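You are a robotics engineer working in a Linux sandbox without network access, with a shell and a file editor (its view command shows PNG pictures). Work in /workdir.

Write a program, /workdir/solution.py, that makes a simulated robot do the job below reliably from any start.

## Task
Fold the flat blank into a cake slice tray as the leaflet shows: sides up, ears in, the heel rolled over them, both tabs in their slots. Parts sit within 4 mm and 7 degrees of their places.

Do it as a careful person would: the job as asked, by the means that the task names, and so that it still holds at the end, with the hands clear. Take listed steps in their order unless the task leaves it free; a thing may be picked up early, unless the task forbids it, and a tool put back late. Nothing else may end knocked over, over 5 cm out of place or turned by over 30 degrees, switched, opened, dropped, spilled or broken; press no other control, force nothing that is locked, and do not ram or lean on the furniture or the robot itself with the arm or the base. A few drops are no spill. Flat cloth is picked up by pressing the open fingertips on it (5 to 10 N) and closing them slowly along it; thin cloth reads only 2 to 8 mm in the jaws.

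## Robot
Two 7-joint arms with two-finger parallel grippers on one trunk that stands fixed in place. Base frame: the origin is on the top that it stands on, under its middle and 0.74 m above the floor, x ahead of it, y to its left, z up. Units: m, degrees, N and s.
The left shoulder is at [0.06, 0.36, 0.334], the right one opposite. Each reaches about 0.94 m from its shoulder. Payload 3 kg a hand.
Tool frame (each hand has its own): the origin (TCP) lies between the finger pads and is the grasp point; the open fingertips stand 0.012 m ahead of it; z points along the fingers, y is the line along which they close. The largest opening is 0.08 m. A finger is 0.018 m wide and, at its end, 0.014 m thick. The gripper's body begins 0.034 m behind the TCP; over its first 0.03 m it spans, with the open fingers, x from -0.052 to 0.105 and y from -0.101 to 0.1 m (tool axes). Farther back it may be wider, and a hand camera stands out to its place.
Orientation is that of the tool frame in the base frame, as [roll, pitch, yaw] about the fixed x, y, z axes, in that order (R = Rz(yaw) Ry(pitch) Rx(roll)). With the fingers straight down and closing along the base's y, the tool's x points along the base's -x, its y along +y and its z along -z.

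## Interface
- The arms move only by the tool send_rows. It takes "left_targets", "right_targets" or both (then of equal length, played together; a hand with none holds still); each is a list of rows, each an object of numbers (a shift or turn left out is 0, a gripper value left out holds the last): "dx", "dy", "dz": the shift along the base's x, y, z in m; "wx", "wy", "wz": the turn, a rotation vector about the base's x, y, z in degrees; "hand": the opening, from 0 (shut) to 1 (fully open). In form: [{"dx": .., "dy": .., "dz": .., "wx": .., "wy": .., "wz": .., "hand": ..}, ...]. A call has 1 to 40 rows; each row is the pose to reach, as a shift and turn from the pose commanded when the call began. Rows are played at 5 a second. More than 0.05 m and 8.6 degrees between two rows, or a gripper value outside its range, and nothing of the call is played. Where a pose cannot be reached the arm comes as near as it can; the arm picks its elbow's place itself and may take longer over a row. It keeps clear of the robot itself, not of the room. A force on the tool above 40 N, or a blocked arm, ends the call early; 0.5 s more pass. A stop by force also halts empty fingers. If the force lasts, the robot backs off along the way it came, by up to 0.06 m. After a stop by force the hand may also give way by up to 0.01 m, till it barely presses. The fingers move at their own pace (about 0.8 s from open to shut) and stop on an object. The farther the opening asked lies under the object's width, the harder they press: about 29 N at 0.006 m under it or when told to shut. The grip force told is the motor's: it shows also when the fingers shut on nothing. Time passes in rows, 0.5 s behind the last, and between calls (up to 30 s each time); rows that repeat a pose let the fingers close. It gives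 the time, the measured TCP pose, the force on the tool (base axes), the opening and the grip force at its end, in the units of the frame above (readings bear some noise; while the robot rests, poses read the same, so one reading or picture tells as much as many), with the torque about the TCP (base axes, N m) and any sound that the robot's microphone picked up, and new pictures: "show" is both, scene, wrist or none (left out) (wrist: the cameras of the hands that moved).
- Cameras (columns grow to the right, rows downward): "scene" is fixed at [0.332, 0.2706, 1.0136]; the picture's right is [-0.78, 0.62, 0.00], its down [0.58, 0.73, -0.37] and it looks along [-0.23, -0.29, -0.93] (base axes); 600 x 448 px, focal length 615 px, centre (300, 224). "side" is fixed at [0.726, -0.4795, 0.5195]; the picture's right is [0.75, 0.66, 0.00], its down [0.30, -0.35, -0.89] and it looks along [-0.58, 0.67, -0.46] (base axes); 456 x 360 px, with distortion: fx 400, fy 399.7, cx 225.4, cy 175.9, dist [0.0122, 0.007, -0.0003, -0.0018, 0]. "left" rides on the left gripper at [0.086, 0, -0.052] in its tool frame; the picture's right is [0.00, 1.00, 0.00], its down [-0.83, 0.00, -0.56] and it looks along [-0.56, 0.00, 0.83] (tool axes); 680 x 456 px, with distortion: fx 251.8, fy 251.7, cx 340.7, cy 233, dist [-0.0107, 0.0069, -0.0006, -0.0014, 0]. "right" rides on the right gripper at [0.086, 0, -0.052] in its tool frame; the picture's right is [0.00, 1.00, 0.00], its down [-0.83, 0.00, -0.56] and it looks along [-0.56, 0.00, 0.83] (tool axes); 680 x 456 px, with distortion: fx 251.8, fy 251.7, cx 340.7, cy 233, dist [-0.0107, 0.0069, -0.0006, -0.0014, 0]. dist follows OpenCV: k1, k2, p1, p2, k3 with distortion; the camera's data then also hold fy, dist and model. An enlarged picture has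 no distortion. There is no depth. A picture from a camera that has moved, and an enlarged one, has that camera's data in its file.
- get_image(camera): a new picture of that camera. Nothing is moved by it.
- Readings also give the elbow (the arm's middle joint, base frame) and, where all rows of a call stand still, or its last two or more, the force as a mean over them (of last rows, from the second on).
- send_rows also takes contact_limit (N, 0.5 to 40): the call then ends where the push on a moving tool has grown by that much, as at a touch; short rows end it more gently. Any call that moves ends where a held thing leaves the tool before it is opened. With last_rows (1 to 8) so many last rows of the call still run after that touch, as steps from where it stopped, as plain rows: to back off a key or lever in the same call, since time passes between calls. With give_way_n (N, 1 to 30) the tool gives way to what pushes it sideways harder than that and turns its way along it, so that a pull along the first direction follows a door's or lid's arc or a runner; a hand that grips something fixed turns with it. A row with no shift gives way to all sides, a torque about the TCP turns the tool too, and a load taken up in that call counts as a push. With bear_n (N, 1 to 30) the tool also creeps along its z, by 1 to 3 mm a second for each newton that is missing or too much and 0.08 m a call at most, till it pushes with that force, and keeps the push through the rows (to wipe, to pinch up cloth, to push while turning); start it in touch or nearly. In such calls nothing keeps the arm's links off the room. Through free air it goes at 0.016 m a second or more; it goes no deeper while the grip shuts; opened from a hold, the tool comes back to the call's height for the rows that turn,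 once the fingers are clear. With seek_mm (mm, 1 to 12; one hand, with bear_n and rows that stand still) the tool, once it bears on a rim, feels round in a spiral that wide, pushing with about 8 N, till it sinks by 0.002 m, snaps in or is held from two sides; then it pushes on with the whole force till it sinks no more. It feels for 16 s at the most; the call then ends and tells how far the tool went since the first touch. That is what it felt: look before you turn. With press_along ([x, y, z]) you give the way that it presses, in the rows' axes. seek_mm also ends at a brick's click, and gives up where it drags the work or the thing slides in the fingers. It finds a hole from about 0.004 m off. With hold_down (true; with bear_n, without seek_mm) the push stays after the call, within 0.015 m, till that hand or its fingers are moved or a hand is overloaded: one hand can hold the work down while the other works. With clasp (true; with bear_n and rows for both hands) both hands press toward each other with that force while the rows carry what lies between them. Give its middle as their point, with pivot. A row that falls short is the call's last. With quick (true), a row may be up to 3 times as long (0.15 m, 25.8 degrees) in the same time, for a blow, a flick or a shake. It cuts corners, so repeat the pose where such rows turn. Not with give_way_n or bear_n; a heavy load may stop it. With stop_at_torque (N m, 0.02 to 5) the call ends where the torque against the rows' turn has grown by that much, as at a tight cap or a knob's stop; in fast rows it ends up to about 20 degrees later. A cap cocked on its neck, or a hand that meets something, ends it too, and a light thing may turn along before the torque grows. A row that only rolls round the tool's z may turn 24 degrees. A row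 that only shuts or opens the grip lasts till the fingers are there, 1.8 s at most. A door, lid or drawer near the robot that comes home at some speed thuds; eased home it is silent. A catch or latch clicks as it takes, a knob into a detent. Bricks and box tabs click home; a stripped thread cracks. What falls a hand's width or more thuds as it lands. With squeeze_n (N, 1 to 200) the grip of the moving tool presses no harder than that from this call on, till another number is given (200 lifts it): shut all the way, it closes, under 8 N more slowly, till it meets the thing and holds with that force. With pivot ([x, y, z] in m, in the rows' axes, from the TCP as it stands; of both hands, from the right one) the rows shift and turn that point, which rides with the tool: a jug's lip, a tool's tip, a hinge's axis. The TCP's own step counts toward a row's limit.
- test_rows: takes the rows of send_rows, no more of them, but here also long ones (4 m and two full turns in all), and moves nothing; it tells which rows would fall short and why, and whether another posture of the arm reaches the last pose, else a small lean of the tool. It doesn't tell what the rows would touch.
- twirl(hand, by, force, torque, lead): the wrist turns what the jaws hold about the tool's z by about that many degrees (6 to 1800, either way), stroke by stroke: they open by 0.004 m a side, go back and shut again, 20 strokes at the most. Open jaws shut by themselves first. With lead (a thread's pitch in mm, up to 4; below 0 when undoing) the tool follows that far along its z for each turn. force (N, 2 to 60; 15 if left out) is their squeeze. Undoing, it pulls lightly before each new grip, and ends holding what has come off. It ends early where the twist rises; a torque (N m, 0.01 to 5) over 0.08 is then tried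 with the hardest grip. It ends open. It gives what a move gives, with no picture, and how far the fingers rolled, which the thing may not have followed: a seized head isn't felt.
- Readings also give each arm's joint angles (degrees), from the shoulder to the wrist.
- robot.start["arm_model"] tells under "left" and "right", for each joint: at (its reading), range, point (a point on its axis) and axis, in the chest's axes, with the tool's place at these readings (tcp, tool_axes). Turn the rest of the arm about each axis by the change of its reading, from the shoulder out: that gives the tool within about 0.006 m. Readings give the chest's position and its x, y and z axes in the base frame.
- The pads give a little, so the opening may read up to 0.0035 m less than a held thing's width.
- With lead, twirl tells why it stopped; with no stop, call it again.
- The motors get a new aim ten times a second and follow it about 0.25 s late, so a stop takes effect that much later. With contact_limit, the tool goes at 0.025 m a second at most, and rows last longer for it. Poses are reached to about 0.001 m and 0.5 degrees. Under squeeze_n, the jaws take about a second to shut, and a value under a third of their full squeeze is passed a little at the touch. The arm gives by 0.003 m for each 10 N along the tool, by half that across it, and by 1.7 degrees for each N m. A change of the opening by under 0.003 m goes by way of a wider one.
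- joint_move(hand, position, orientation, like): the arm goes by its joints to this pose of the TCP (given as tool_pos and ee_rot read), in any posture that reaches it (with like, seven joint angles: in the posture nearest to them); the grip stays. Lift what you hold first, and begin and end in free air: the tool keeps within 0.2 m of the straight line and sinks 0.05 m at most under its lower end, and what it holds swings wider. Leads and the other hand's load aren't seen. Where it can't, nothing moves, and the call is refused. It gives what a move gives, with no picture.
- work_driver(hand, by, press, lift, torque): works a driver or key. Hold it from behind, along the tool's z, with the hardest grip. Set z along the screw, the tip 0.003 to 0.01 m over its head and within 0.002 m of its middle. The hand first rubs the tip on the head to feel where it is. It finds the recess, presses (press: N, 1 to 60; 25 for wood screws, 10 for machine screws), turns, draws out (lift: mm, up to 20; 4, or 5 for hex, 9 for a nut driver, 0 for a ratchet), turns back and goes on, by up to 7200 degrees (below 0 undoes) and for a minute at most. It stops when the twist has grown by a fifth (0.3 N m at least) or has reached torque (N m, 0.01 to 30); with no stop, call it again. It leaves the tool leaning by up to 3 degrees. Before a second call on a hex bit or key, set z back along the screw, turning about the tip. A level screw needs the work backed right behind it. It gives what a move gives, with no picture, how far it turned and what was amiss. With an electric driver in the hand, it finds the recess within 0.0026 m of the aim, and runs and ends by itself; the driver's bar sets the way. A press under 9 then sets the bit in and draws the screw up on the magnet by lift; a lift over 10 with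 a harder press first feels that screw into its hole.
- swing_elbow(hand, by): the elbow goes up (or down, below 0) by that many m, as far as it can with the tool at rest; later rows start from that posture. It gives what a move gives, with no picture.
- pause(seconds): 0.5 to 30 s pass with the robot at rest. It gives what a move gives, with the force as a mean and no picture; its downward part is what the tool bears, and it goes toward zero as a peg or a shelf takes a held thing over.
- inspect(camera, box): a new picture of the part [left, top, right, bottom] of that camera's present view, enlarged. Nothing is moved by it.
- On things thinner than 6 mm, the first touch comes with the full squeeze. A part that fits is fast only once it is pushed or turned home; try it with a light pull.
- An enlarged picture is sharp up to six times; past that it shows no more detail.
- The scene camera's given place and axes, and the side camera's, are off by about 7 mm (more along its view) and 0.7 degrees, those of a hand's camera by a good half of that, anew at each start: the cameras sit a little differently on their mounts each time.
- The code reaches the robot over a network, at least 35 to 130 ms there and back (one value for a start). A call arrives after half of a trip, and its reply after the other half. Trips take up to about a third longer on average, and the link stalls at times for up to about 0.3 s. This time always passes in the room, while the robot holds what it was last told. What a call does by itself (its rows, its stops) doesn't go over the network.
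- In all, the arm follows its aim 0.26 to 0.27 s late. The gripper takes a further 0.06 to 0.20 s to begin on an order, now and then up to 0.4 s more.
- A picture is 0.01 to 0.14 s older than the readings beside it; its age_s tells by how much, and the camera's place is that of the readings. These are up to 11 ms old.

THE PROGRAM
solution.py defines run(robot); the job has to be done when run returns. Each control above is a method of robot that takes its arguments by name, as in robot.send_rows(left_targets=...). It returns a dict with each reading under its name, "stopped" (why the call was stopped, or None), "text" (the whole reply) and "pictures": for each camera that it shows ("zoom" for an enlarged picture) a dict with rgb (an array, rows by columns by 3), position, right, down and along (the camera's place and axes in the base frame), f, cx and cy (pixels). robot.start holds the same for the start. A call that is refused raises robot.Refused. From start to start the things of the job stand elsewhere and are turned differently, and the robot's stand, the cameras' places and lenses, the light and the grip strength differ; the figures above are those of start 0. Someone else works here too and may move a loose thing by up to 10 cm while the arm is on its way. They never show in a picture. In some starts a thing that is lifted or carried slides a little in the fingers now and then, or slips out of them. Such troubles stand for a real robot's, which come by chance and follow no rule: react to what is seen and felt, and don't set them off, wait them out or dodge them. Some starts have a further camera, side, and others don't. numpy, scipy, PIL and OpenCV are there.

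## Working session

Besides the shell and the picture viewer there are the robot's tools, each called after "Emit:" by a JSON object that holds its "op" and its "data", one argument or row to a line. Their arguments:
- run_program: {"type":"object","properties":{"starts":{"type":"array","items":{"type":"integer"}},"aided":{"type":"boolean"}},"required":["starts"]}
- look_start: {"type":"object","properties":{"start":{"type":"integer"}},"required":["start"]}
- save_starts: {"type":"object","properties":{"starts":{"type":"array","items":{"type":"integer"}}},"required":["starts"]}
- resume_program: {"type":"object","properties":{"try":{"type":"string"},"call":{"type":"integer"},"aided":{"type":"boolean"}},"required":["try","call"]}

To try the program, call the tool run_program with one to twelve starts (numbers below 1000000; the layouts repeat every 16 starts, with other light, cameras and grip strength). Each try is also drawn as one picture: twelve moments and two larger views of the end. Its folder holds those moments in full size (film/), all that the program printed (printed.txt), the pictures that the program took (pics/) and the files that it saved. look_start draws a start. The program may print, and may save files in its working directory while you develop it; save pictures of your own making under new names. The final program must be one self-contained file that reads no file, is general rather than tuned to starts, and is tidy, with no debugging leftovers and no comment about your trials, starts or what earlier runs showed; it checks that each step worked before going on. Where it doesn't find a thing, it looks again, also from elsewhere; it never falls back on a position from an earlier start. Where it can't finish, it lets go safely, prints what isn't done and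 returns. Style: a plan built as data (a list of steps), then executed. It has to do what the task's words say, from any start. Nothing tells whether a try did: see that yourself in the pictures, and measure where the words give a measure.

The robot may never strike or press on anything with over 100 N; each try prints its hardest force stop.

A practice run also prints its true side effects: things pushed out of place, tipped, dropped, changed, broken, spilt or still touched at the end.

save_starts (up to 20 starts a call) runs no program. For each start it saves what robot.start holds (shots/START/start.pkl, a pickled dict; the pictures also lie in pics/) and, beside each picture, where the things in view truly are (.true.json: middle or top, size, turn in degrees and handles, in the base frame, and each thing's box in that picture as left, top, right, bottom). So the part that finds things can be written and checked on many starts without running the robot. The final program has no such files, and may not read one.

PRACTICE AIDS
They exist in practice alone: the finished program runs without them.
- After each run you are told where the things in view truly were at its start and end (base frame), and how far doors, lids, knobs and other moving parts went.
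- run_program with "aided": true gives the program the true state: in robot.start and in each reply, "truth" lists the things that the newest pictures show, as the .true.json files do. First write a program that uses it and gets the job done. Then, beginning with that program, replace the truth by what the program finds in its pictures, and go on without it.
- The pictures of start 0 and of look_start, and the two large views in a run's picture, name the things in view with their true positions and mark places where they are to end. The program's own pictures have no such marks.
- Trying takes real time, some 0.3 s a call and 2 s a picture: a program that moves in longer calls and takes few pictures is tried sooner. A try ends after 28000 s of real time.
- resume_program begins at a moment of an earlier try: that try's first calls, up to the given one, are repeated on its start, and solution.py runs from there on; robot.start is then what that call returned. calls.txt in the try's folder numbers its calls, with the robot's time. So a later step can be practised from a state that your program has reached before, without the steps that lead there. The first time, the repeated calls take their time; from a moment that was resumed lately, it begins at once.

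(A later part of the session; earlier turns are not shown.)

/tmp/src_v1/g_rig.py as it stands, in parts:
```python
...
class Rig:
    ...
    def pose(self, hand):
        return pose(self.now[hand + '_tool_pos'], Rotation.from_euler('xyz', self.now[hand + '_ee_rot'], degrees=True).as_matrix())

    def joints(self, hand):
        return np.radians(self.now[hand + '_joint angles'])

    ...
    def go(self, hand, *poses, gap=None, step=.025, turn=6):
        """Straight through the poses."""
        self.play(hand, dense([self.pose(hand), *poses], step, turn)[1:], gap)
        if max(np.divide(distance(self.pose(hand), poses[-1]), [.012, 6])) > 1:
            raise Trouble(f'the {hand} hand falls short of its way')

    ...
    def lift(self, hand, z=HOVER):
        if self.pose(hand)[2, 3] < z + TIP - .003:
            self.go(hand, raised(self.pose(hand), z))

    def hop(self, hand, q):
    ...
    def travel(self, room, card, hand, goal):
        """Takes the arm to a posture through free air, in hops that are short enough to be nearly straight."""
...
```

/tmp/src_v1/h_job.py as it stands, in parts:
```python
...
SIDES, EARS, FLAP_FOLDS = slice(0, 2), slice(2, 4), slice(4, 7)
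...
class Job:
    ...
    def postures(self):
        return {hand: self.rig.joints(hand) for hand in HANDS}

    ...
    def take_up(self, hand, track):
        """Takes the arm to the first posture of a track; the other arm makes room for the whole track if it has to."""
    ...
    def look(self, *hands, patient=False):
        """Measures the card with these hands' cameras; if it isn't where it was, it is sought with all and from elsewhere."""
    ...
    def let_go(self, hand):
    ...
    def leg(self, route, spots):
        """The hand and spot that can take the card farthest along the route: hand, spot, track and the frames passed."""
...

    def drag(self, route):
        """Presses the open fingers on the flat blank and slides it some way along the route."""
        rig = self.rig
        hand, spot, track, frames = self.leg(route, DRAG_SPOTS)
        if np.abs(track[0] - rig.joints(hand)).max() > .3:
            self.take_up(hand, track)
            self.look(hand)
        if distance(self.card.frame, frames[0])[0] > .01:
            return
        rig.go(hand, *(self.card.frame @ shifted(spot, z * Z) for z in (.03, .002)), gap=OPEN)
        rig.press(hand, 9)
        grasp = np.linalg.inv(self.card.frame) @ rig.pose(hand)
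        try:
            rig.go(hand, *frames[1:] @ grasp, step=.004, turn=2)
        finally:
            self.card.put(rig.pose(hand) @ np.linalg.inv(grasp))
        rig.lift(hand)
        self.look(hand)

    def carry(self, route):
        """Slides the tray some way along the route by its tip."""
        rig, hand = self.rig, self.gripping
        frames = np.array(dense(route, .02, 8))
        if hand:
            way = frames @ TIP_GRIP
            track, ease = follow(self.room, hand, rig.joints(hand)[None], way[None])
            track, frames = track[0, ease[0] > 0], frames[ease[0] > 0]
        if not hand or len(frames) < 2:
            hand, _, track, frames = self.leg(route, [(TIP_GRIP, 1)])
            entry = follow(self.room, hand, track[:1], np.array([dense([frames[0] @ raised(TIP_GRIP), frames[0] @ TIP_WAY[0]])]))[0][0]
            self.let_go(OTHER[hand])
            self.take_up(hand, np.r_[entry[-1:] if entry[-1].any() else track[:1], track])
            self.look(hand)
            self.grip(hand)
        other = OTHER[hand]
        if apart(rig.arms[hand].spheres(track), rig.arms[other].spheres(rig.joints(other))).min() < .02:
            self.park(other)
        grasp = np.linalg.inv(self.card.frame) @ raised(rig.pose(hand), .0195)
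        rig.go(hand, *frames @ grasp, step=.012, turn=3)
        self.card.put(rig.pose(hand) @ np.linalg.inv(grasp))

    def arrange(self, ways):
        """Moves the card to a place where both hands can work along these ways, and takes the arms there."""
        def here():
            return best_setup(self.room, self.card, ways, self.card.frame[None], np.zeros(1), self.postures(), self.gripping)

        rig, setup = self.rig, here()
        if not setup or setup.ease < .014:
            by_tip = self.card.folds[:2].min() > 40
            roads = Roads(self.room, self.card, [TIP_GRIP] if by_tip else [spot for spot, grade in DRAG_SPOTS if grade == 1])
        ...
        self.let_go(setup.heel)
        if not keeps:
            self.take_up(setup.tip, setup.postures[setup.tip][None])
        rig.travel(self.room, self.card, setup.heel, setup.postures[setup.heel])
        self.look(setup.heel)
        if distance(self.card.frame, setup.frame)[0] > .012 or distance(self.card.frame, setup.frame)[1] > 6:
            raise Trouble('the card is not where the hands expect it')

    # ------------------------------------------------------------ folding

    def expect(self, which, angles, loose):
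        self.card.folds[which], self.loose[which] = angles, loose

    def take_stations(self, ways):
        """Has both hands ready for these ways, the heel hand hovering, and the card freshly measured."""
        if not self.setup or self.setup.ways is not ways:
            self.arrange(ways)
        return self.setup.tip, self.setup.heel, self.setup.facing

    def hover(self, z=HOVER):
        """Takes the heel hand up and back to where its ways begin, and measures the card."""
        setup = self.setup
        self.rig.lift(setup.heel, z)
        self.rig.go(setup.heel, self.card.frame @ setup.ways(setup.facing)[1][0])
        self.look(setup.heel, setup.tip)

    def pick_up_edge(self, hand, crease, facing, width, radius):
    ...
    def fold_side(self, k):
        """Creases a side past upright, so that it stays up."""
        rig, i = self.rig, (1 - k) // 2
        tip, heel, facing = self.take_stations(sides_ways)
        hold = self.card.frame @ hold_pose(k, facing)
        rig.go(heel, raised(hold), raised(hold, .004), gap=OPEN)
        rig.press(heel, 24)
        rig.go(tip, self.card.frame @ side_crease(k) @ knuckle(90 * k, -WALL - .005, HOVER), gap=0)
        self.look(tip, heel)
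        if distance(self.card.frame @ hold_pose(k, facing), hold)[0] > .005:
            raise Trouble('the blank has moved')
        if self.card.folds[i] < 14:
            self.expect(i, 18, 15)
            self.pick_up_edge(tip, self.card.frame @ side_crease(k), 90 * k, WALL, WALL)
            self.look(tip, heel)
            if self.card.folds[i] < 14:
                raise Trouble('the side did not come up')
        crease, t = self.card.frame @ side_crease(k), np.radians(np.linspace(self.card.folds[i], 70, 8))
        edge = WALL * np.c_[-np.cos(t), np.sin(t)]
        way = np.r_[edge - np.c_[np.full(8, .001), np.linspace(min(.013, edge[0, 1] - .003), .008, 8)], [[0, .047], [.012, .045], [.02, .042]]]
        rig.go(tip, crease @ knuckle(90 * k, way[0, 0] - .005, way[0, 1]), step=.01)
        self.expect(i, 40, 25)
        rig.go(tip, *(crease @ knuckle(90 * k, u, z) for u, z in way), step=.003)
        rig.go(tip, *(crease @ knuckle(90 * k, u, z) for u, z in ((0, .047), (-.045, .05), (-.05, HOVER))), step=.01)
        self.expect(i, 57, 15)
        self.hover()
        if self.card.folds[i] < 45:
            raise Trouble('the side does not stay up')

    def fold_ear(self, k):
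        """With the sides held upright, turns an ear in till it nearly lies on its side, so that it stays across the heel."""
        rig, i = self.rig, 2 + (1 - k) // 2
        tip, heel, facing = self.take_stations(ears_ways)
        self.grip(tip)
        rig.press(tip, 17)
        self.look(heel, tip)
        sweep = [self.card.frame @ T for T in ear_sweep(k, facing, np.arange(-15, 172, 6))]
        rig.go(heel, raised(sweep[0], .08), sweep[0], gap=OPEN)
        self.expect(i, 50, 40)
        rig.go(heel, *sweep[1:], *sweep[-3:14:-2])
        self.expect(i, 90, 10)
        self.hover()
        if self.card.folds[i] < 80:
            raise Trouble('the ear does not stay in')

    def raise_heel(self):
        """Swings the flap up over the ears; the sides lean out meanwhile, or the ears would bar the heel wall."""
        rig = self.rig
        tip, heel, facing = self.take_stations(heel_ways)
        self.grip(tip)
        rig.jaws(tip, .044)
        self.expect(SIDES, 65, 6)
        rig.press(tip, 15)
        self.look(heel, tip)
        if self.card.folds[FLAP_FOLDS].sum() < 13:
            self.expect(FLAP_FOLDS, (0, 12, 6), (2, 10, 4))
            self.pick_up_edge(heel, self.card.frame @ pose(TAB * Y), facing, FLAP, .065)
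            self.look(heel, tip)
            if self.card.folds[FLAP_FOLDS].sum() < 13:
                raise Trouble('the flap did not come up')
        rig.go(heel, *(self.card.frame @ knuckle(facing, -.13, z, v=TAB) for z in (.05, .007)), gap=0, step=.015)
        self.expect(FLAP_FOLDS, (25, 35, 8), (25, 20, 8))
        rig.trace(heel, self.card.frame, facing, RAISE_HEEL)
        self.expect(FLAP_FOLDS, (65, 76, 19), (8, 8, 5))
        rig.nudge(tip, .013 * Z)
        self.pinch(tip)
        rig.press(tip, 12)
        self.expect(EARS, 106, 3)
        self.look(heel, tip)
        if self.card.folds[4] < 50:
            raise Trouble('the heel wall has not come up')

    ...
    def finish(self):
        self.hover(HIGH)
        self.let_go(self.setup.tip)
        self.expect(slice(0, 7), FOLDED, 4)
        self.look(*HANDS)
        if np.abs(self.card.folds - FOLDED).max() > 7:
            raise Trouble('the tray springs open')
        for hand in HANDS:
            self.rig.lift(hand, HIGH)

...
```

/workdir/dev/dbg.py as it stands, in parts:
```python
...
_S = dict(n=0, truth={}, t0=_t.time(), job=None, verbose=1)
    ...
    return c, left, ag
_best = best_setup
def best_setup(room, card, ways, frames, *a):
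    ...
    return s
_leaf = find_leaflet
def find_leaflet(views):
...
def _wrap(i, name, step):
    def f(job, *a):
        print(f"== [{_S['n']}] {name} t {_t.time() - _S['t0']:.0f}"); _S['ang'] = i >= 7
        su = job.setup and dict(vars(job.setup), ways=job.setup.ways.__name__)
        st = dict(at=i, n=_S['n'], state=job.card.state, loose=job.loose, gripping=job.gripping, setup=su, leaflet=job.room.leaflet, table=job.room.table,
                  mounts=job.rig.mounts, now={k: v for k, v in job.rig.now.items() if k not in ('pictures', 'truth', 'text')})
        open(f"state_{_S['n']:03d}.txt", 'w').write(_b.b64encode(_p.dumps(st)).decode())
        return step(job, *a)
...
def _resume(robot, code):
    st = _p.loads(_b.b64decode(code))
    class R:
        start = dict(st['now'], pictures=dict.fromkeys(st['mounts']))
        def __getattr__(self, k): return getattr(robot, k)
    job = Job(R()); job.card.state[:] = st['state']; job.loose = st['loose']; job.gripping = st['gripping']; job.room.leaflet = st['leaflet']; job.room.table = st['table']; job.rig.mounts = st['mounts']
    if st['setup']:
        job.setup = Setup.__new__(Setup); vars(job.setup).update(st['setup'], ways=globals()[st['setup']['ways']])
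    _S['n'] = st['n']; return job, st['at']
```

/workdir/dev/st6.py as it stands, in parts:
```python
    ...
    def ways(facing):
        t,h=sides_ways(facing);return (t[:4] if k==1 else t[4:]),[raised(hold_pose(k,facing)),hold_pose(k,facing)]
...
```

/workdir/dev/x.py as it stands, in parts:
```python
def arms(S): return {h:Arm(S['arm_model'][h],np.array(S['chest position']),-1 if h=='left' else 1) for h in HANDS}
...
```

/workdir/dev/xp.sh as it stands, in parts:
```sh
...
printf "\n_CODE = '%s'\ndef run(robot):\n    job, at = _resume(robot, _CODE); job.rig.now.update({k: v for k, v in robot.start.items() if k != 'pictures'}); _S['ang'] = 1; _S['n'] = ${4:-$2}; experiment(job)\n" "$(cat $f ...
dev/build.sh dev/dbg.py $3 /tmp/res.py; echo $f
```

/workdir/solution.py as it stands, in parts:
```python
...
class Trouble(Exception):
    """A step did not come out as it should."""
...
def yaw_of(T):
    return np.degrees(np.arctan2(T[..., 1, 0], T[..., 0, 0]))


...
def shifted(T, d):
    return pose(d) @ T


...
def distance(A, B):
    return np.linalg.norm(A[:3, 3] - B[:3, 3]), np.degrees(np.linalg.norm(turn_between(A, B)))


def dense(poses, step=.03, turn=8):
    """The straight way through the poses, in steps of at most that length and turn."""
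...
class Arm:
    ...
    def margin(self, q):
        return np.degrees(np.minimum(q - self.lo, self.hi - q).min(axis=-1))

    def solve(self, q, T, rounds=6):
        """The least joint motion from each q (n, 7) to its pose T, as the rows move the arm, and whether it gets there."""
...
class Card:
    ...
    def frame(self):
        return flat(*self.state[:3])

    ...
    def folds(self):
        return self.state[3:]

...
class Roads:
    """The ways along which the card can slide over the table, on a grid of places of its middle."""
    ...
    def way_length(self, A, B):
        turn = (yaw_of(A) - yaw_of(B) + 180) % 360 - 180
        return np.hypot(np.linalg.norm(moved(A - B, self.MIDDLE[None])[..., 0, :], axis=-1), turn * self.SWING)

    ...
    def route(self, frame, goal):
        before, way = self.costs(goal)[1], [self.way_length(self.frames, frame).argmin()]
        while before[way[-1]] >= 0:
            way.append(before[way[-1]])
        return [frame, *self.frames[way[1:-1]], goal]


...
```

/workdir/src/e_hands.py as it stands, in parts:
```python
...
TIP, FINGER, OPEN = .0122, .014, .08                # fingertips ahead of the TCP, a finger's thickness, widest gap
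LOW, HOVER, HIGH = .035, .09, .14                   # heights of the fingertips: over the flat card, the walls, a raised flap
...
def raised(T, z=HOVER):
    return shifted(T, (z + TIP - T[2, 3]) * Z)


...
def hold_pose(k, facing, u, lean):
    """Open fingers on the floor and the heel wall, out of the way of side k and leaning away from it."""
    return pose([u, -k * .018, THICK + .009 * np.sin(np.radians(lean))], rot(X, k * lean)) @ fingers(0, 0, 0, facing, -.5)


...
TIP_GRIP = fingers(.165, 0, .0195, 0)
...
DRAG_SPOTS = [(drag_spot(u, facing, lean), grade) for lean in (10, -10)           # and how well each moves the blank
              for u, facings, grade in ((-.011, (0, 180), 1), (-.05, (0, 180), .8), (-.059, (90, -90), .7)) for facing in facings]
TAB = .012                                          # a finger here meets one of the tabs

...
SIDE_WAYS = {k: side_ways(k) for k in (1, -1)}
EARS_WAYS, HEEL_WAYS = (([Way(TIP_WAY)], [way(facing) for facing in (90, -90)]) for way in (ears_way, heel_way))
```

```bash
cd /workdir; python3 - <<'E'
import re
p='src/h_job.py'; s=open(p).read()
a=s.index("    def arrange(self, ways):"); b=s.index("    # ------------------------------------------------------------ folding")
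s=s[:a]+'''    def arrange(self, ways, following):
        """Moves the card to a place where both hands can work along these ways, and takes the arms there."""
        def here():
            return best_setup(self.room, self.card, ways, following, self.card.frame[None], np.zeros(1), self.postures(), self.gripping)

        rig, setup = self.rig, here()
        if not setup or setup.merit < .012:
            sides_up = np.sum(self.card.folds[SIDES] > 25)
            spots = HANDLES[sides_up]
            roads = Roads(self.room, self.card, [spot for spot, grade in spots if grade == spots[0][1]])
            costs = np.r_[0, (.005 if sides_up == 1 else .002) + .012 * roads.costs(self.card.frame)[0]]
            goal = best_setup(self.room, self.card, ways, following, np.r_[self.card.frame[None], roads.frames], costs, self.postures())
            if not goal:
                raise Trouble('there is no place where both hands can work')
            for _ in range(20):
                left = roads.way_length(self.card.frame, goal.frame)
                setup = here() if left < .05 else None
                if setup and (setup.merit > goal.merit - .003 or left < .006):
                    break
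                (self.carry if sides_up == 2 else self.drag)(roads.route(self.card.frame, goal.frame), spots)
            if not setup:
                raise Trouble('the card does not get to its place')
        keeps = self.gripping == setup.tip and np.abs(setup.postures[setup.tip] - rig.joints(setup.tip)).max() < .1
        self.let_go(setup.heel)
        if not keeps:
            self.take_up(setup.tip, setup.postures[setup.tip][None])
        rig.travel(self.room, self.card, setup.heel, setup.postures[setup.heel])
        self.look(setup.heel, setup.tip)
        if max(np.divide(distance(self.card.frame, setup.frame), [.012, 6])) > 1:
            raise Trouble('the card is not where the hands expect it')
        self.setup = setup

'''+s[b:]
s=s.replace("    def drag(self, route):","    def drag(self, route, spots):").replace("self.leg(route, DRAG_SPOTS)","self.leg(route, spots)")
s=s.replace("    def carry(self, route):","    def carry(self, route, spots):").replace("self.leg(route, [(TIP_GRIP, 1)])","self.leg(route, spots)")
s=s.replace('''    def take_stations(self, ways):''','''    def take_stations(self, ways, following=None):''').replace("            self.arrange(ways)\n","            self.arrange(ways, following)\n")
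s=s.replace('''    def hover(self, z=HOVER):
        """Takes the heel hand up and back to where its ways begin, and measures the card."""
        setup = self.setup
        self.rig.lift(setup.heel, z)
        self.rig.go(setup.heel, self.card.frame @ setup.ways(setup.facing)[1][0])
        self.look(setup.heel, setup.tip)
''','''    def hover(self):
        """Takes the heel hand up and back to where its way begins, and measures the card."""
        setup, start = self.setup, self.card.frame @ self.setup.way.poses[0]
        self.rig.lift(setup.heel, start[2, 3] - TIP)
        self.rig.go(setup.heel, start)
        self.look(setup.heel, setup.tip)
''')
s=s.replace('''        tip, heel, facing = self.take_stations(sides_ways)
        hold = self.card.frame @ hold_pose(k, facing)
        rig.go(heel, raised(hold), raised(hold, .004), gap=OPEN)
''','''        tip, heel, _ = self.take_stations(SIDE_WAYS[k], SIDE_WAYS[-1] if k == 1 else None)
        over, hold = self.card.frame @ self.setup.way.poses
        rig.go(heel, over, shifted(hold, .002 * Z), gap=OPEN)
''')
s=s.replace("distance(self.card.frame @ hold_pose(k, facing), hold)[0]","distance(self.card.frame @ self.setup.way.poses[-1], hold)[0]")
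s=s.replace("self.take_stations(ears_ways)","self.take_stations(EARS_WAYS, HEEL_WAYS)").replace("self.take_stations(heel_ways)","self.take_stations(HEEL_WAYS)")
s=s.replace("self.hover(HIGH)","self.hover()")
open(p,'w').write(s)

p='src/e_hands.py'; s=open(p).read()
s=s.replace('''TAB = .012 ''','''HANDLES = [DRAG_SPOTS, [spot for spot in DRAG_SPOTS if spot[1] == .7], [(TIP_GRIP, 1)]]       # with no, one or both sides up
TAB = .012 ''')
open(p,'w').write(s)

p='src/g_rig.py'; s=open(p).read()
s=s.replace('''        if self.pose(hand)[2, 3] < z + TIP - .003:
            self.go(hand, raised(self.pose(hand), z))
''','''        """Raises the fingertips to that height, or as far toward it as the arm's posture lets them."""
        arm, q, top = self.arms[hand], self.joints(hand)[None], self.pose(hand)
        for T in dense([top, raised(top, z)], .01)[1:]:
            q, there = arm.solve(q, T)
            if not there[0] or arm.margin(q)[0] < min(3, arm.margin(self.joints(hand)) - .5):
                break
            top = T
        if top[2, 3] > self.pose(hand)[2, 3] + .003:
            self.go(hand, top)
''')
open(p,'w').write(s)

p='dev/dbg.py'; s=open(p).read()
a=s.index("_best = best_setup"); b=s.index("_leaf = find_leaflet")
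s=s[:a]+'''_WAYS = {'L': SIDE_WAYS[1], 'R': SIDE_WAYS[-1], 'ears': EARS_WAYS, 'heel': HEEL_WAYS}
def _wn(ways): return next(k for k, w in _WAYS.items() if w is ways)
_best = best_setup
def best_setup(room, card, ways, following, frames, *a):
    s = _best(room, card, ways, following, frames, *a)
    print(f"[{_S['n']}] setup {_wn(ways)} of {len(frames)}:", s and f"ease {s.ease * 1000:.0f} merit {s.merit * 1000:.0f} {s.frame[:2, 3]} {yaw_of(s.frame):.0f} tip {s.tip} {s.facing} way {ways[1].index(s.way)} " + str([np.degrees(q).round().astype(int).tolist() for q in s.postures.values()]), f"t {_t.time() - _S['t0']:.0f}")
    return s
'''+s[b:]
s=s.replace("dict(vars(job.setup), ways=job.setup.ways.__name__)","dict(vars(job.setup), ways=_wn(job.setup.ways), way=job.setup.ways[1].index(job.setup.way))")
s=s.replace("vars(job.setup).update(st['setup'], ways=globals()[st['setup']['ways']])","w = _WAYS[st['setup']['ways']]; vars(job.setup).update(st['setup'], ways=w, way=w[1][st['setup']['way']])")
s=s.replace("mounts=job.rig.mounts,","mounts=job.rig.mounts, clicks=job.rig.clicks,").replace("job.rig.mounts = st['mounts']","job.rig.mounts = st['mounts']; job.rig.clicks = st['clicks']")
open(p,'w').write(s)
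E
echo "ATTEMPTS = 2" > dev/twice.py
dev/build.sh dev/dbg.py dev/twice.py; python3 -m pyflakes solution.py 2>/dev/null | head; python3 -c "
exec(open('solution.py').read()); print('ok')"; cat dev/v.py; cat dev/m.py
```

```text
ok
exec(open('/workdir/dev/study.py').read());exec(open('/workdir/src/c_card.py').read());exec(open('/workdir/src/d_vision.py').read())
import glob
def load(f):
    f=f.replace('.png','');p=json.load(open(f+'.json'));p['rgb']=cv2.imread(f+'.png')[:,:,::-1].copy();return p
def draw(view,card,k=1):
    im=cv2.resize(view.rgb[:,:,::-1].astype(np.uint8),None,fx=k,fy=k,interpolation=cv2.INTER_CUBIC)
    panel,P,n=view.silhouette(card)
    if len(P):
        px=view.project(moved(card.panels()[panel],P[:,None])[:,0]);off=view.edges(px,n,4)
        for p,o in zip(px,off): cv2.circle(im,tuple(np.int32((p+.5)*k*16-8)),20,(0,255,255) if abs(o)<1.5 else (0,0,255),-1,cv2.LINE_AA,4)
    return im
def sheet(ims,cols,W=640,name='a'):
    H=int(W*.7);o=[]
    for im in ims:
        k=min(W/im.shape[1],H/im.shape[0]);im=cv2.resize(im,None,fx=k,fy=k,interpolation=cv2.INTER_AREA);c=np.zeros((H,W,3),np.uint8);c[:im.shape[0],:im.shape[1]]=im[:H,:W];o.append(c)
    while len(o)%cols:o.append(o[0]*0)
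    cv2.imwrite(f'/workdir/view/{name}.png',np.vstack([np.hstack(o[i:i+cols]) for i in range(0,len(o),cols)]))
#!/usr/bin/env python3
"""montage: m.py run-substring cols width idx...  (pictures of a run)"""
import sys,glob,cv2,numpy as np,os
runs=sorted(glob.glob('/workdir/runs/*'),key=os.path.getmtime)
run=runs[-1] if sys.argv[1]=='last' else [r for r in runs if os.path.basename(r).startswith(sys.argv[1])][-1]
cols=int(sys.argv[2]);W=int(sys.argv[3])
fs=sorted(glob.glob(run+'/pics/*.png'));fs=[f for f in fs if not os.path.basename(f).startswith('000')]
sel=sys.argv[4:]
if sel and sel[0]=='film': fs=sorted(glob.glob(run+'/film/*.png'));sel=sel[1:]
if sel and sel[0]=='own': fs=sorted(glob.glob(run+'/*.png')+glob.glob(run+'/*/own*.png'));fs=[f for f in fs if 'film' not in f];sel=sel[1:]
if sel and not sel[0][0].isdigit() and sel[0][0] not in '-:': fs=[f for f in fs if sel[0] in os.path.basename(f)];sel=sel[1:]
if sel:
    o=[]
    for s in sel:
        o+=eval(f'fs[{s}]') if ':' in s else [fs[int(s)]]
    fs=o
print(run,[os.path.basename(f) for f in fs])
H=int(W*0.72);ims=[]
for f in fs:
    im=cv2.imread(f);k=min(W/im.shape[1],H/im.shape[0]);im=cv2.resize(im,None,fx=k,fy=k,interpolation=cv2.INTER_AREA if k<1 else cv2.INTER_CUBIC)
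    o=np.zeros((H,W,3),np.uint8);o[:im.shape[0],:im.shape[1]]=im[:H,:W];cv2.putText(o,os.path.basename(f)[:-4],(3,14),0,0.5,(0,255,255),1);ims.append(o)
while len(ims)%cols: ims.append(np.zeros((H,W,3),np.uint8))
cv2.imwrite('/workdir/view/a.png',np.vstack([np.hstack(ims[i:i+cols]) for i in range(0,len(ims),cols)]))
```

Emit:
{"op": "run_program", "data": {
  "starts": [0,1,3,5],
  "aided": true
}}

```text
start 0: the program ran to its end; ended at 85 s after 50 calls; force stops 0; side effects: none; picture: runs/056_start0/film.png
truly, at the start (base frame, m): cake slice blank middle [0.193, 0.028, 0.001], turned -153.0 degrees; letter k block middle [0.23, 0.48, 0.012], turned 98.0 degrees; cake slice blank left ear middle [0.229, 0.157, 0.001], turned to -0.0 degrees (shut 107.0, open 0.0); cake slice blank left side middle [0.249, 0.045, 0.001], turned to -0.0 degrees (shut 90.0, open 0.0); letter b block middle [0.22, 0.55, 0.012], turned 84.0 degrees
truly, at the end (base frame, m): cake slice blank middle [0.193, 0.028, 0.001], turned -153.0 degrees; cake slice blank heel wall middle [0.14, 0.133, 0.001], turned to -0.0 degrees (shut 90.0, open 0.0); cake slice blank left ear middle [0.229, 0.157, 0.001], turned to -0.0 degrees (shut 107.0, open 0.0); cake slice blank wall top middle [0.125, 0.161, 0.001], turned to -0.0 degrees (shut 90.0, open 0.0); cake slice blank left side middle [0.249, 0.045, 0.001], turned to -0.0 degrees (shut 90.0, open 0.0); cake slice blank inner wall middle [0.111, 0.188, 0.001], turned to -0.0 degrees (shut 90.0, open 0.0); cake slice blank right side middle [0.147, -0.008, 0.001], turned to -0.0 degrees (shut 90.0, open 0.0); cake slice blank right ear middle [0.068, 0.074, 0.001], turned to -0.0 degrees (shut 107.0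, open 0.0); leaflet middle [-0.204, 0.035, 0.133], turned 86.0 degrees; letter k block middle [0.23, 0.48, 0.012], turned 98.0 degrees; letter y block middle [0.15, 0.49, 0.012], turned -87.0 degrees
truly, parts that move: cake slice blank left ear turns from 107 (shut) to 0 (open) degrees: -0 at the start, -0 to -0 on the way, -0 at the end; cake slice blank left side turns from 90 (shut) to 0 (open) degrees: -0 at the start, -0 to -0 on the way, -0 at the end; cake slice blank heel wall turns from 90 (shut) to 0 (open) degrees: -0 at the start, -0 to -0 on the way, -0 at the end; cake slice blank wall top turns from 90 (shut) to 0 (open) degrees: -0 at the start, -0 to -0 on the way, -0 at the end; cake slice blank inner wall turns from 90 (shut) to 0 (open) degrees: -0 at the start, -0 to -0 on the way, -0 at the end; cake slice blank right side turns from 90 (shut) to 0 (open) degrees: -0 at the start, -0 to -0 on the way, -0 at the end; cake slice blank right ear turns from 107 (shut) to 0 (open) degrees: -0 at the start, -0 to -0 on the way, -0 at the end
.25, -0.21, 0.05, -0.53]}
[25] leaflet [-0.108  0.029] 176 score 0.72
[25] find_card [  0.152   0.105 297.333] score 0.90
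[25] find_card [  0.152   0.105 297.333] score 0.90
measure the blank and the cameras: the blank did not lie still
[27] leaflet [-0.108  0.029] 176 score 0.72
[29] fit 0.1525 0.1047 297.4 moved [0.057 0.019] 0.1 folds [0 0 0 0 0 0 0] agree 1.08 [ 0 404 116 144 112 52 8 240] stray 0.00 doubt 0.2 0.3 0.1 | err 0.8 -0.6 0.4 true [0 0 0 0 0 0 0]
== [29] measure the blank and the cameras t 72
  [30] join r n0 p 368.9 124.0 352.0 F -1.2 0.6 -0.7 g 79.8/0 q [9, -27, 22, 140, -5, 63, -18] dq 1
  [31] join r n0 p 526.0 6.6 458.1 F -0.8 -0.7 0.9 g 79.8/0 q [0, -40, 0, 135, 0, 85, 0] dq 0
  [32] join l n0 p 76.6 202.0 325.9 F 0.1 -0.0 -0.3 g 79.9/0 q [12, -32, 23, 147, 13, 64, -96] dq 0
  [33] join l n0 p 100.1 14.4 189.7 F 0.5 0.2 -0.1 g 79.9/0 q [27, -24, 43, 159, 24, 41, -191] dq 3
[34] find_card [  0.154   0.104 298.   ] score 0.98
  [35] join l n0 p 109.7 55.2 110.2 F -0.1 -0.5 -0.6 g 79.9/0 q [27, -3, 33, 160, 4, 23, -93] dq 3
  [37] join l n0 p 112.3 26.0 125.1 F -0.4 -0.3 0.1 g 79.9/0 q [31, -6, 35, 160, 7, 26, -1] dq 2
  [38] join l n0 p 112.0 -5.2 140.0 F 0.1 1.1 0.0 g 79.9/0 q [34, -9, 36, 159, 11, 29, 90] dq 3
  [40] join l n0 p -110.1 337.3 457.8 F 0.4 0.7 0.3 g 79.9/0 q [0, -40, 0, 135, 0, 85, 0] dq 0
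  [41] join r n0 p 45.4 -24.8 189.7 F -1.2 0.4 0.1 g 79.8/0 q [42, -11, 36, 150, 10, 39, 10] dq 1
  [43] join r n0 p 55.5 16.0 109.6 F -0.1 -0.3 -0.4 g 79.8/0 q [39, 7, 32, 148, -8, 26, -72] dq 2
  [45] join r n0 p 14.1 24.7 140.5 F -0.1 0.5 0.5 g 79.8/0 q [41, 7, 34, 141, -8, 33, -159] dq 2
[48] fit 0.1530 0.1052 297.1 moved [-1.106 -0.171] -0.9 folds [0 0 0 0 0 0 0] agree 8.03 [ 0 1748 2264 824 764 884 68 1480] stray 0.01 doubt 0.1 0.1 0.1 | err 0.6 -0.4 0.1 true [0 0 0 0 0 0 0]
   mounts {'scene': [0.25, 0.07, 2.48, 0.05, 0.08, 0.25], 'right': [2.92, -0.73, 4.25, 0.14, 0.03, 0.08], 'left': [-0.06, 1.38, 4.37, 0.01, 0.48, -0.13], 'side': [0.87, 3.05, 1.15, -0.18, 0.12, -0.55]}
[50] leaflet [-0.108  0.023] 175 score 0.83
[50] find_card [  0.155   0.105 296.667] score 0.91
[50] find_card [  0.155   0.105 296.667] score 0.91
measure the blank and the cameras: the blank did not lie still
not done: measure the blank and the cameras; fold the left side up; fold the right side up; turn the left ear in; turn the right ear in; raise the heel wall; roll the heel over the ears; press the tabs into their slots; let go and see that the tray holds

start 1: the program ran to its end; ended at 109 s after 60 calls; force stops 0; side effects: none; picture: runs/056_start1/film.png
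truly, at the start (base frame, m): cake slice blank middle [0.17, -0.008, 0.001], turned 9.0 degrees; leaflet middle [0.437, 0.021, 0.133], turned -75.0 degrees; cake slice blank right ear middle [0.275, -0.091, 0.001], turned to -0.0 degrees (shut 107.0, open 0.0); cake slice blank right side middle [0.226, 0.011, 0.001], turned to -0.0 degrees (shut 90.0, open 0.0)
truly, at the end (base frame, m): cake slice blank middle [0.201, -0.176, 0.001], turned 39.0 degrees; cake slice blank heel wall middle [0.275, -0.267, 0.001], turned to 0.1 degrees (shut 90.0, open 0.0); cake slice blank wall top middle [0.296, -0.292, 0.001], turned to 0.2 degrees (shut 90.0, open 0.0); cake slice blank right ear middle [0.333, -0.194, 0.001], turned to 0.4 degrees (shut 107.0, open 0.0); cake slice blank left side middle [0.15, -0.205, 0.001], turned to 0.0 degrees (shut 90.0, open 0.0); cake slice blank inner wall middle [0.315, -0.315, 0.001], turned to 0.1 degrees (shut 90.0, open 0.0); cake slice blank left ear middle [0.193, -0.309, 0.001], turned to 0.4 degrees (shut 107.0, open 0.0); cake slice blank right side middle [0.239, -0.131, 0.001], turned to 0.0 degrees (shut 90.0, open 0.0); letter y block middle [0.15, -0.49, 0.012], turned 93.0 degrees; leaflet middle [0.437, 0.021, 0.133], turned -75.0 degrees; letter k block middle [0.07, -0.48, 0.012], turned -82.0 degrees; letter e block middle [0.16, -0.56, 0.012], turned -80.0 degrees; letter b block middle [0.08, -0.55, 0.012], turned -96.0 degrees
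truly, parts that move: cake slice blank right ear turns from 107 (shut) to 0 (open) degrees: -0 at the start, -0 to 0.4 on the way, 0.4 at the end; cake slice blank right side turns from 90 (shut) to 0 (open) degrees: -0 at the start, -0 to -0 on the way, 0 at the end; cake slice blank left side turns from 90 (shut) to 0 (open) degrees: -0 at the start, -0 to -0 on the way, 0 at the end; cake slice blank heel wall turns from 90 (shut) to 0 (open) degrees: -0 at the start, -0 to 0.3 on the way, 0.1 at the end; cake slice blank left ear turns from 107 (shut) to 0 (open) degrees: -0 at the start, -0 to 0.4 on the way, 0.4 at the end; cake slice blank wall top turns from 90 (shut) to 0 (open) degrees: -0 at the start, -0 to 0.2 on the way, 0.2 at the end; cake slice blank inner wall turns from 90 (shut) to 0 (open) degrees: -0 at the start, -0 to 0.1 on the way, 0.1 at the end
 n0 p 168.8 72.8 89.1 F 0.4 0.5 -0.8 g 79.8/0 q [45, 25, 40, 131, -30, 34, 40] dq 0
  [44] join l n0 p 179.6 81.5 89.7 F 0.1 0.2 -0.4 g 79.8/0 q [45, 24, 40, 132, -30, 32, 41] dq 1
  [45] join r n0 p -121.5 -62.0 392.6 F -0.2 0.4 0.1 g 80.0/0 q [7, -33, 5, 138, -1, 87, -8] dq 1
  [46] join r n0 p -264.7 -67.7 132.3 F -0.6 0.2 0.1 g 80.0/0 q [22, 3, -16, 150, -64, 45, -24] dq 6
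  [47] join r n0 p -250.2 -102.5 110.5 F -0.1 0.5 0.3 g 80.0/0 q [30, 5, -29, 151, -94, 25, -32] dq 0
  [48] join r n0 p -179.6 -86.6 83.0 F -0.0 0.3 0.2 g 80.0/0 q [27, 7, -28, 153, -124, 6, -41] dq 7
  [49] join r n0 p -9.6 -17.7 35.7 F 0.9 0.2 0.5 g 80.0/0 q [49, 17, -30, 154, -140, -13, -60] dq 1
[51] fit 0.2562 -0.2435 129.5 moved [0.275 0.827] -0.3 folds [0 0 0 0 0 0 0] agree 1.20 [ 0 492 112 148 112 236 4 96] stray 0.11 doubt 0.2 0.2 0.1 | err 0.3 0.4 0.5 true [0 0 0 0 0 0 0]
[51] find_card [  0.258  -0.241 130.   ] score 0.94
[51] fit 0.2562 -0.2435 129.5 moved [-0.725 2.599] -0.5 folds [0 0 0 0 0 0 0] agree 1.18 [ 0 480 104 148 112 236 4 92] stray 0.12 doubt 0.2 0.2 0.1 | err 0.3 0.4 0.5 true [0 0 0 0 0 0 0]
fold the left side up: the card is not where it was
  [52] send r n3 p -14.0 -15.0 88.7 F 0.4 0.5 -0.1 g 80.0/0
[54] leaflet [ 0.344 -0.003] 15 score 0.73
[56] fit 0.2564 -0.2442 129.5 moved [-1.419 2.872] -0.5 folds [0 0 0 0 0 0 0] agree 1.40 [ 0 556 184 140 136 244 12 124] stray 0.01 doubt 0.2 0.2 0.1 | err -0.4 0.6 0.5 true [0 0 0 0 0 0 0]
== [56] fold the left side up t 159
[56] setup L of 1: ease 19 merit 14 [ 0.256 -0.244] 130 tip left -90 way 7 [[44, 25, 41, 132, -31, 32, 41], [49, 18, -31, 155, -139, -13, -60]] t 159
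  [57] join r n0 p -10.4 -18.0 35.0 F -0.3 -0.9 0.1 g 80.0/0 q [48, 17, -31, 155, -140, -13, -60] dq 0
[59] fit 0.2563 -0.2437 129.6 moved [ 0.455 -0.198] 0.1 folds [0 0 0 0 0 0 0] agree 1.20 [ 0 504 112 144 112 232 4 96] stray 0.11 doubt 0.2 0.2 0.1 | err 0.1 0.5 0.6 true [0 0 0 0 0 0 0]
[59] find_card [  0.255  -0.242 129.333] score 0.94
[59] fit 0.2563 -0.2437 129.6 moved [-2.266 0.216] 0.2 folds [0 0 0 0 0 0 0] agree 1.20 [ 0 492 112 144 116 232 4 100] stray 0.11 doubt 0.2 0.2 0.1 | err 0.1 0.5 0.6 true [0 0 0 0 0 0 0]
fold the left side up: the card is not where it was
  [60] send r n3 p -12.1 -15.8 90.7 F 0.7 -0.7 -0.6 g 80.0/0
not done: fold the left side up; fold the right side up; turn the left ear in; turn the right ear in; raise the heel wall; roll the heel over the ears; press the tabs into their slots; let go and see that the tray holds

start 3: the program ran to its end; ended at 324 s after 165 calls; force stops 0; side effects: none; picture: runs/056_start3/film.png
truly, at the start (base frame, m): cake slice blank middle [0.17, -0.032, 0.001], turned 68.0 degrees; leaflet middle [0.504, 0.01, 0.133], turned -89.0 degrees; cake slice blank inner wall middle [0.338, -0.098, 0.001], turned to -0.0 degrees (shut 90.0, open 0.0); cake slice blank left ear middle [0.228, -0.152, 0.001], turned to -0.0 degrees (shut 107.0, open 0.0); cake slice blank wall top middle [0.31, -0.087, 0.001], turned to -0.0 degrees (shut 90.0, open 0.0); cake slice blank right ear middle [0.295, 0.016, 0.001], turned to -0.0 degrees (shut 107.0, open 0.0); cake slice blank heel wall middle [0.28, -0.075, 0.001], turned to -0.0 degrees (shut 90.0, open 0.0); letter y block middle [0.15, -0.49, 0.012], turned 93.0 degrees
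truly, at the end (base frame, m): cake slice blank middle [0.304, 0.069, 0.001], turned 21.0 degrees; cake slice blank left ear middle [0.269, -0.055, 0.026], turned to 2.4 degrees (shut 107.0, open 0.0); cake slice blank left side middle [0.261, 0.058, 0.027], turned to 58.0 degrees (shut 90.0, open 0.0); cake slice blank right side middle [0.344, 0.09, 0.026], turned to 57.4 degrees (shut 90.0, open 0.0); cake slice blank right ear middle [0.413, 0.0, 0.026], turned to 1.4 degrees (shut 107.0, open 0.0); cake slice blank heel wall middle [0.346, -0.042, 0.001], turned to 0.6 degrees (shut 90.0, open 0.0); cake slice blank wall top middle [0.357, -0.072, 0.002], turned to -0.1 degrees (shut 90.0, open 0.0); leaflet middle [0.513, 0.013, 0.133], turned -88.0 degrees; cake slice blank inner wall middle [0.368, -0.1, 0.002], turned to 0.2 degrees (shut 90.0, open 0.0)
truly, parts that move: cake slice blank inner wall turns from 90 (shut) to 0 (open) degrees: -0 at the start, -0 to 0.2 on the way, 0.2 at the end; cake slice blank left ear turns from 107 (shut) to 0 (open) degrees: -0 at the start, -0 to 2.4 on the way, 2.4 at the end; cake slice blank wall top turns from 90 (shut) to 0 (open) degrees: -0 at the start, -0.2 to 0.2 on the way, -0.1 at the end; cake slice blank right ear turns from 107 (shut) to 0 (open) degrees: -0 at the start, -0 to 6.5 on the way, 1.4 at the end; cake slice blank heel wall turns from 90 (shut) to 0 (open) degrees: -0 at the start, -0 to 0.6 on the way, 0.6 at the end; cake slice blank left side turns from 90 (shut) to 0 (open) degrees: -0 at the start, -0 to 117.2 on the way, 58 at the end; cake slice blank right side turns from 90 (shut) to 0 (open) degrees: -0 at the start, -0 to 116.8 on the way, 57.4 at the end
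, 24, 58, 2] dq 9
  [143] join r n0 p -289.0 -115.7 312.7 F 0.1 0.3 -0.3 g 80.0/0 q [14, -16, -7, 136, 10, 71, 3] dq 1
  [144] join r n0 p -366.4 -45.8 444.1 F -0.3 -0.1 0.1 g 80.0/0 q [-1, -35, -1, 132, 1, 87, 1] dq 0
  [145] join r n0 p -360.8 -38.0 457.9 F 0.6 1.0 0.1 g 80.0/0 q [0, -40, 0, 135, 0, 85, 0] dq 0
[147] find_card [  0.333  -0.015 111.333] score 0.24
  [148] join l n0 p 58.1 11.2 169.8 F 0.7 -1.2 -0.4 g 79.5/0 q [9, -17, 49, 157, 22, 37, -21] dq 1
[149] fit 0.3098 -0.0243 104.3 moved [-14.501 -2.559] 5.0 folds [67 69 90 0 0 0 0] agree 0.15 [ 0 32 84 0 0 0 0 32] stray 0.27 doubt 1.9 0.8 0.5 | err -2.3 17.8 -6.7 true [58 57 2 1 1 0 0]
[149] find_card [  0.332  -0.013 110.667] score 0.31
  [150] join l n0 p 154.3 -125.8 312.9 F -0.4 -0.1 -1.4 g 79.5/0 q [4, -29, 25, 146, 11, 60, -11] dq 0
  [151] join l n0 p 350.7 -153.1 457.8 F -0.4 0.5 0.1 g 79.5/0 q [0, -40, 0, 135, 0, 84, 0] dq 0
[153] find_card [  0.33   -0.013 110.667] score 0.29
  [154] join r n0 p 7.2 19.4 169.7 F 0.5 0.1 -0.6 g 80.0/0 q [25, -8, 33, 152, 8, 35, -8] dq 3
[155] fit 0.3075 -0.0103 100.8 moved [-0.302 -2.607] 1.6 folds [66 52 90 0 0 0 0] agree 0.19 [ 0 16 72 0 0 104 0 0] stray 0.34 doubt 0.6 1.3 0.7 | err 10.8 9.6 -10.2 true [58 57 2 1 1 0 0]
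[155] find_card [  0.332  -0.009 110.667] score 0.30
  [156] join r n0 p -360.1 -37.4 457.8 F 0.1 -0.9 -1.0 g 80.0/0 q [0, -40, 0, 135, 0, 85, 0] dq 1
[158] find_card [  0.33   -0.013 110.667] score 0.29
  [159] join l n0 p 41.0 -27.8 170.1 F 0.3 0.8 -0.4 g 79.5/0 q [41, -7, 10, 152, 2, 35, -101] dq 1
[160] fit 0.3083 -0.0069 101.2 moved [ 2.857 -3.909] 1.9 folds [74 61 93 0 0 0 0] agree 0.11 [ 0 20 48 4 32 0 0 4] stray 0.24 doubt 1.5 2.0 0.3 | err 13.8 8.2 -9.8 true [58 57 2 1 1 0 0]
[160] find_card [  0.335  -0.014 109.333] score 0.32
  [161] join l n0 p 350.4 -152.6 457.6 F 0.7 0.5 -0.2 g 79.5/0 q [0, -40, 0, 135, 0, 85, 0] dq 0
[163] find_card [  0.33   -0.013 110.667] score 0.29
  [164] join r n0 p 11.3 -23.3 169.6 F -0.6 0.3 -0.2 g 80.0/0 q [40, -2, 14, 146, 0, 36, -96] dq 5
[165] fit 0.3035 -0.0121 98.7 moved [-1.429 1.649] -0.5 folds [74 61 90 0 0 0 0] agree 0.08 [ 0 16 56 0 8 0 0 4] stray 0.29 doubt 2.0 1.2 0.3 | err 10.0 10.9 -12.3 true [58 57 2 1 1 0 0]
[165] find_card [  0.336  -0.013 110.   ] score 0.35
turn the left ear in: the card is not to be seen
not done: turn the left ear in; turn the right ear in; raise the heel wall; roll the heel over the ears; press the tabs into their slots; let go and see that the tray holds

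start 5: the program ran to its end; ended at 336 s after 166 calls; force stops 0; side effects: none; picture: runs/056_start5/film.png
truly, at the start (base frame, m): cake slice blank middle [0.139, 0.013, 0.001], turned 2.0 degrees; leaflet middle [0.41, -0.126, 0.133], turned -103.0 degrees; cake slice blank right ear middle [0.232, -0.082, 0.001], turned to -0.0 degrees (shut 107.0, open 0.0); cake slice blank right side middle [0.196, 0.025, 0.001], turned to -0.0 degrees (shut 90.0, open 0.0)
truly, at the end (base frame, m): cake slice blank middle [0.361, 0.169, 0.001], turned -51.0 degrees; cake slice blank inner wall middle [0.22, 0.056, 0.002], turned to 0.3 degrees (shut 90.0, open 0.0); cake slice blank wall top middle [0.244, 0.075, 0.002], turned to 0.1 degrees (shut 90.0, open 0.0); cake slice blank right side middle [0.394, 0.138, 0.026], turned to 56.8 degrees (shut 90.0, open 0.0); cake slice blank heel wall middle [0.269, 0.095, 0.001], turned to 0.5 degrees (shut 90.0, open 0.0); cake slice blank left side middle [0.338, 0.207, 0.026], turned to 56.6 degrees (shut 90.0, open 0.0); cake slice blank right ear middle [0.33, 0.044, 0.025], turned to 0.3 degrees (shut 107.0, open 0.0); cake slice blank left ear middle [0.233, 0.166, 0.025], turned to 0.3 degrees (shut 107.0, open 0.0); leaflet middle [0.41, -0.126, 0.133], turned -103.0 degrees
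truly, parts that move: cake slice blank right ear turns from 107 (shut) to 0 (open) degrees: -0 at the start, -0 to 0.3 on the way, 0.3 at the end; cake slice blank right side turns from 90 (shut) to 0 (open) degrees: -0 at the start, -0 to 115.7 on the way, 56.8 at the end; cake slice blank heel wall turns from 90 (shut) to 0 (open) degrees: -0 at the start, -0 to 0.6 on the way, 0.5 at the end; cake slice blank wall top turns from 90 (shut) to 0 (open) degrees: -0 at the start, -0.2 to 0.2 on the way, 0.1 at the end; cake slice blank inner wall turns from 90 (shut) to 0 (open) degrees: -0 at the start, -0 to 0.3 on the way, 0.3 at the end; cake slice blank left side turns from 90 (shut) to 0 (open) degrees: -0 at the start, -0 to 116.7 on the way, 56.6 at the end; cake slice blank left ear turns from 107 (shut) to 0 (open) degrees: -0 at the start, -0 to 0.3 on the way, 0.3 at the end
, 22, 99] dq 5
[150] fit 0.2680 0.0839 39.9 moved [-5.506 13.77 ] -9.9 folds [56 54 0 0 0 0 0] agree 1.01 [ 0 236 108 84 172 180 12 220] stray 0.01 doubt 0.3 0.3 0.1 | err 0.1 -0.1 0.9 true [57 56 0 0 0 0 0]
turn the left ear in: the card is not where the hands expect it
[152] leaflet [ 0.312 -0.121] -12 score 0.50
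[154] fit 0.2674 0.0844 39.6 moved [-0.086 0.805] -0.3 folds [56 51 0 0 0 0 0] agree 1.02 [ 0 224 124 84 172 140 12 260] stray 0.00 doubt 0.3 0.2 0.1 | err 0.0 0.3 0.6 true [57 56 0 0 0 0 0]
== [154] turn the left ear in t 455
[154] setup ears of 1: ease 13 merit 7 [0.267 0.084] 40 tip left 90 way 0 [[-7, 4, 28, 157, -5, 19, -115], [114, 12, -42, 149, 21, 24, 104]] t 455
[154] setup ears of 30133: ease 13 merit 11 [0.277 0.081] 40 tip left 90 way 0 [[-7, 5, 27, 156, -7, 20, -114], [113, 12, -42, 149, 21, 24, 102]] t 466
[154] setup ears of 1: ease 13 merit 7 [0.267 0.084] 40 tip left 90 way 0 [[-7, 4, 28, 157, -5, 19, -115], [114, 12, -42, 149, 21, 24, 104]] t 466
[154] leg left u 0.165 f 0 steps 2 to [0.277 0.081] 40 q [2, 1, 24, 161, -2, 18, -112]
  [155] join l n0 p 205.0 -0.3 90.2 F -0.2 0.2 0.1 g 80.0/0 q [0, 4, 21, 157, -4, 19, -116] dq 0
[156] fit 0.2686 0.0837 39.9 moved [ 0.462 -1.329] 0.3 folds [55 54 0 0 0 0 0] agree 0.85 [ 0 232 156 84 84 96 12 184] stray 0.00 doubt 0.5 0.4 0.1 | err 0.5 -0.6 0.9 true [57 56 0 0 0 0 0]
  [157] send l n4 p 206.7 0.7 19.5 F 0.0 -0.3 1.1 g 80.0/0
  [158] send l n6 p 164.5 -0.3 19.8 F -0.4 -0.3 -0.3 g 80.0/0
  [159] send l n5 p 164.4 -0.6 19.4 F -0.7 0.3 0.3 g 16.7/10
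  [160] send l n2 p 168.6 -8.4 19.4 F 0.4 0.6 0.2 g 16.7/11
[160] setup ears of 1: ease 20 merit 10 [0.277 0.08 ] 40 tip left 90 way 0 [[-7, 5, 27, 156, -7, 20, -114], [113, 12, -42, 149, 21, 24, 102]] t 487
  [161] send l n5 p 164.3 -0.4 19.3 F 0.0 0.0 0.5 g 80.0/0
  [162] send l n3 p 162.5 -1.2 91.3 F 0.1 -0.1 -0.8 g 80.0/0
  [163] join l n0 p 205.0 0.3 89.7 F 0.1 0.7 -0.2 g 80.0/0 q [-2, 5, 23, 156, -6, 20, -114] dq 5
  [164] join r n0 p -60.1 0.0 89.8 F -0.3 -0.2 -0.5 g 80.2/0 q [114, 12, -44, 149, 22, 24, 102] dq 1
[166] fit 0.2930 0.1119 38.6 moved [32.629 14.077] -1.4 folds [53 55 0 0 0 0 0] agree 0.69 [ 0 0 168 52 96 132 8 232] stray 0.03 doubt 0.4 0.3 0.2 | err -1.3 -2.1 -0.4 true [57 57 0 0 0 0 0]
turn the left ear in: the card is not where the hands expect it
not done: turn the left ear in; turn the right ear in; raise the heel wall; roll the heel over the ears; press the tabs into their slots; let go and see that the tray holds
```

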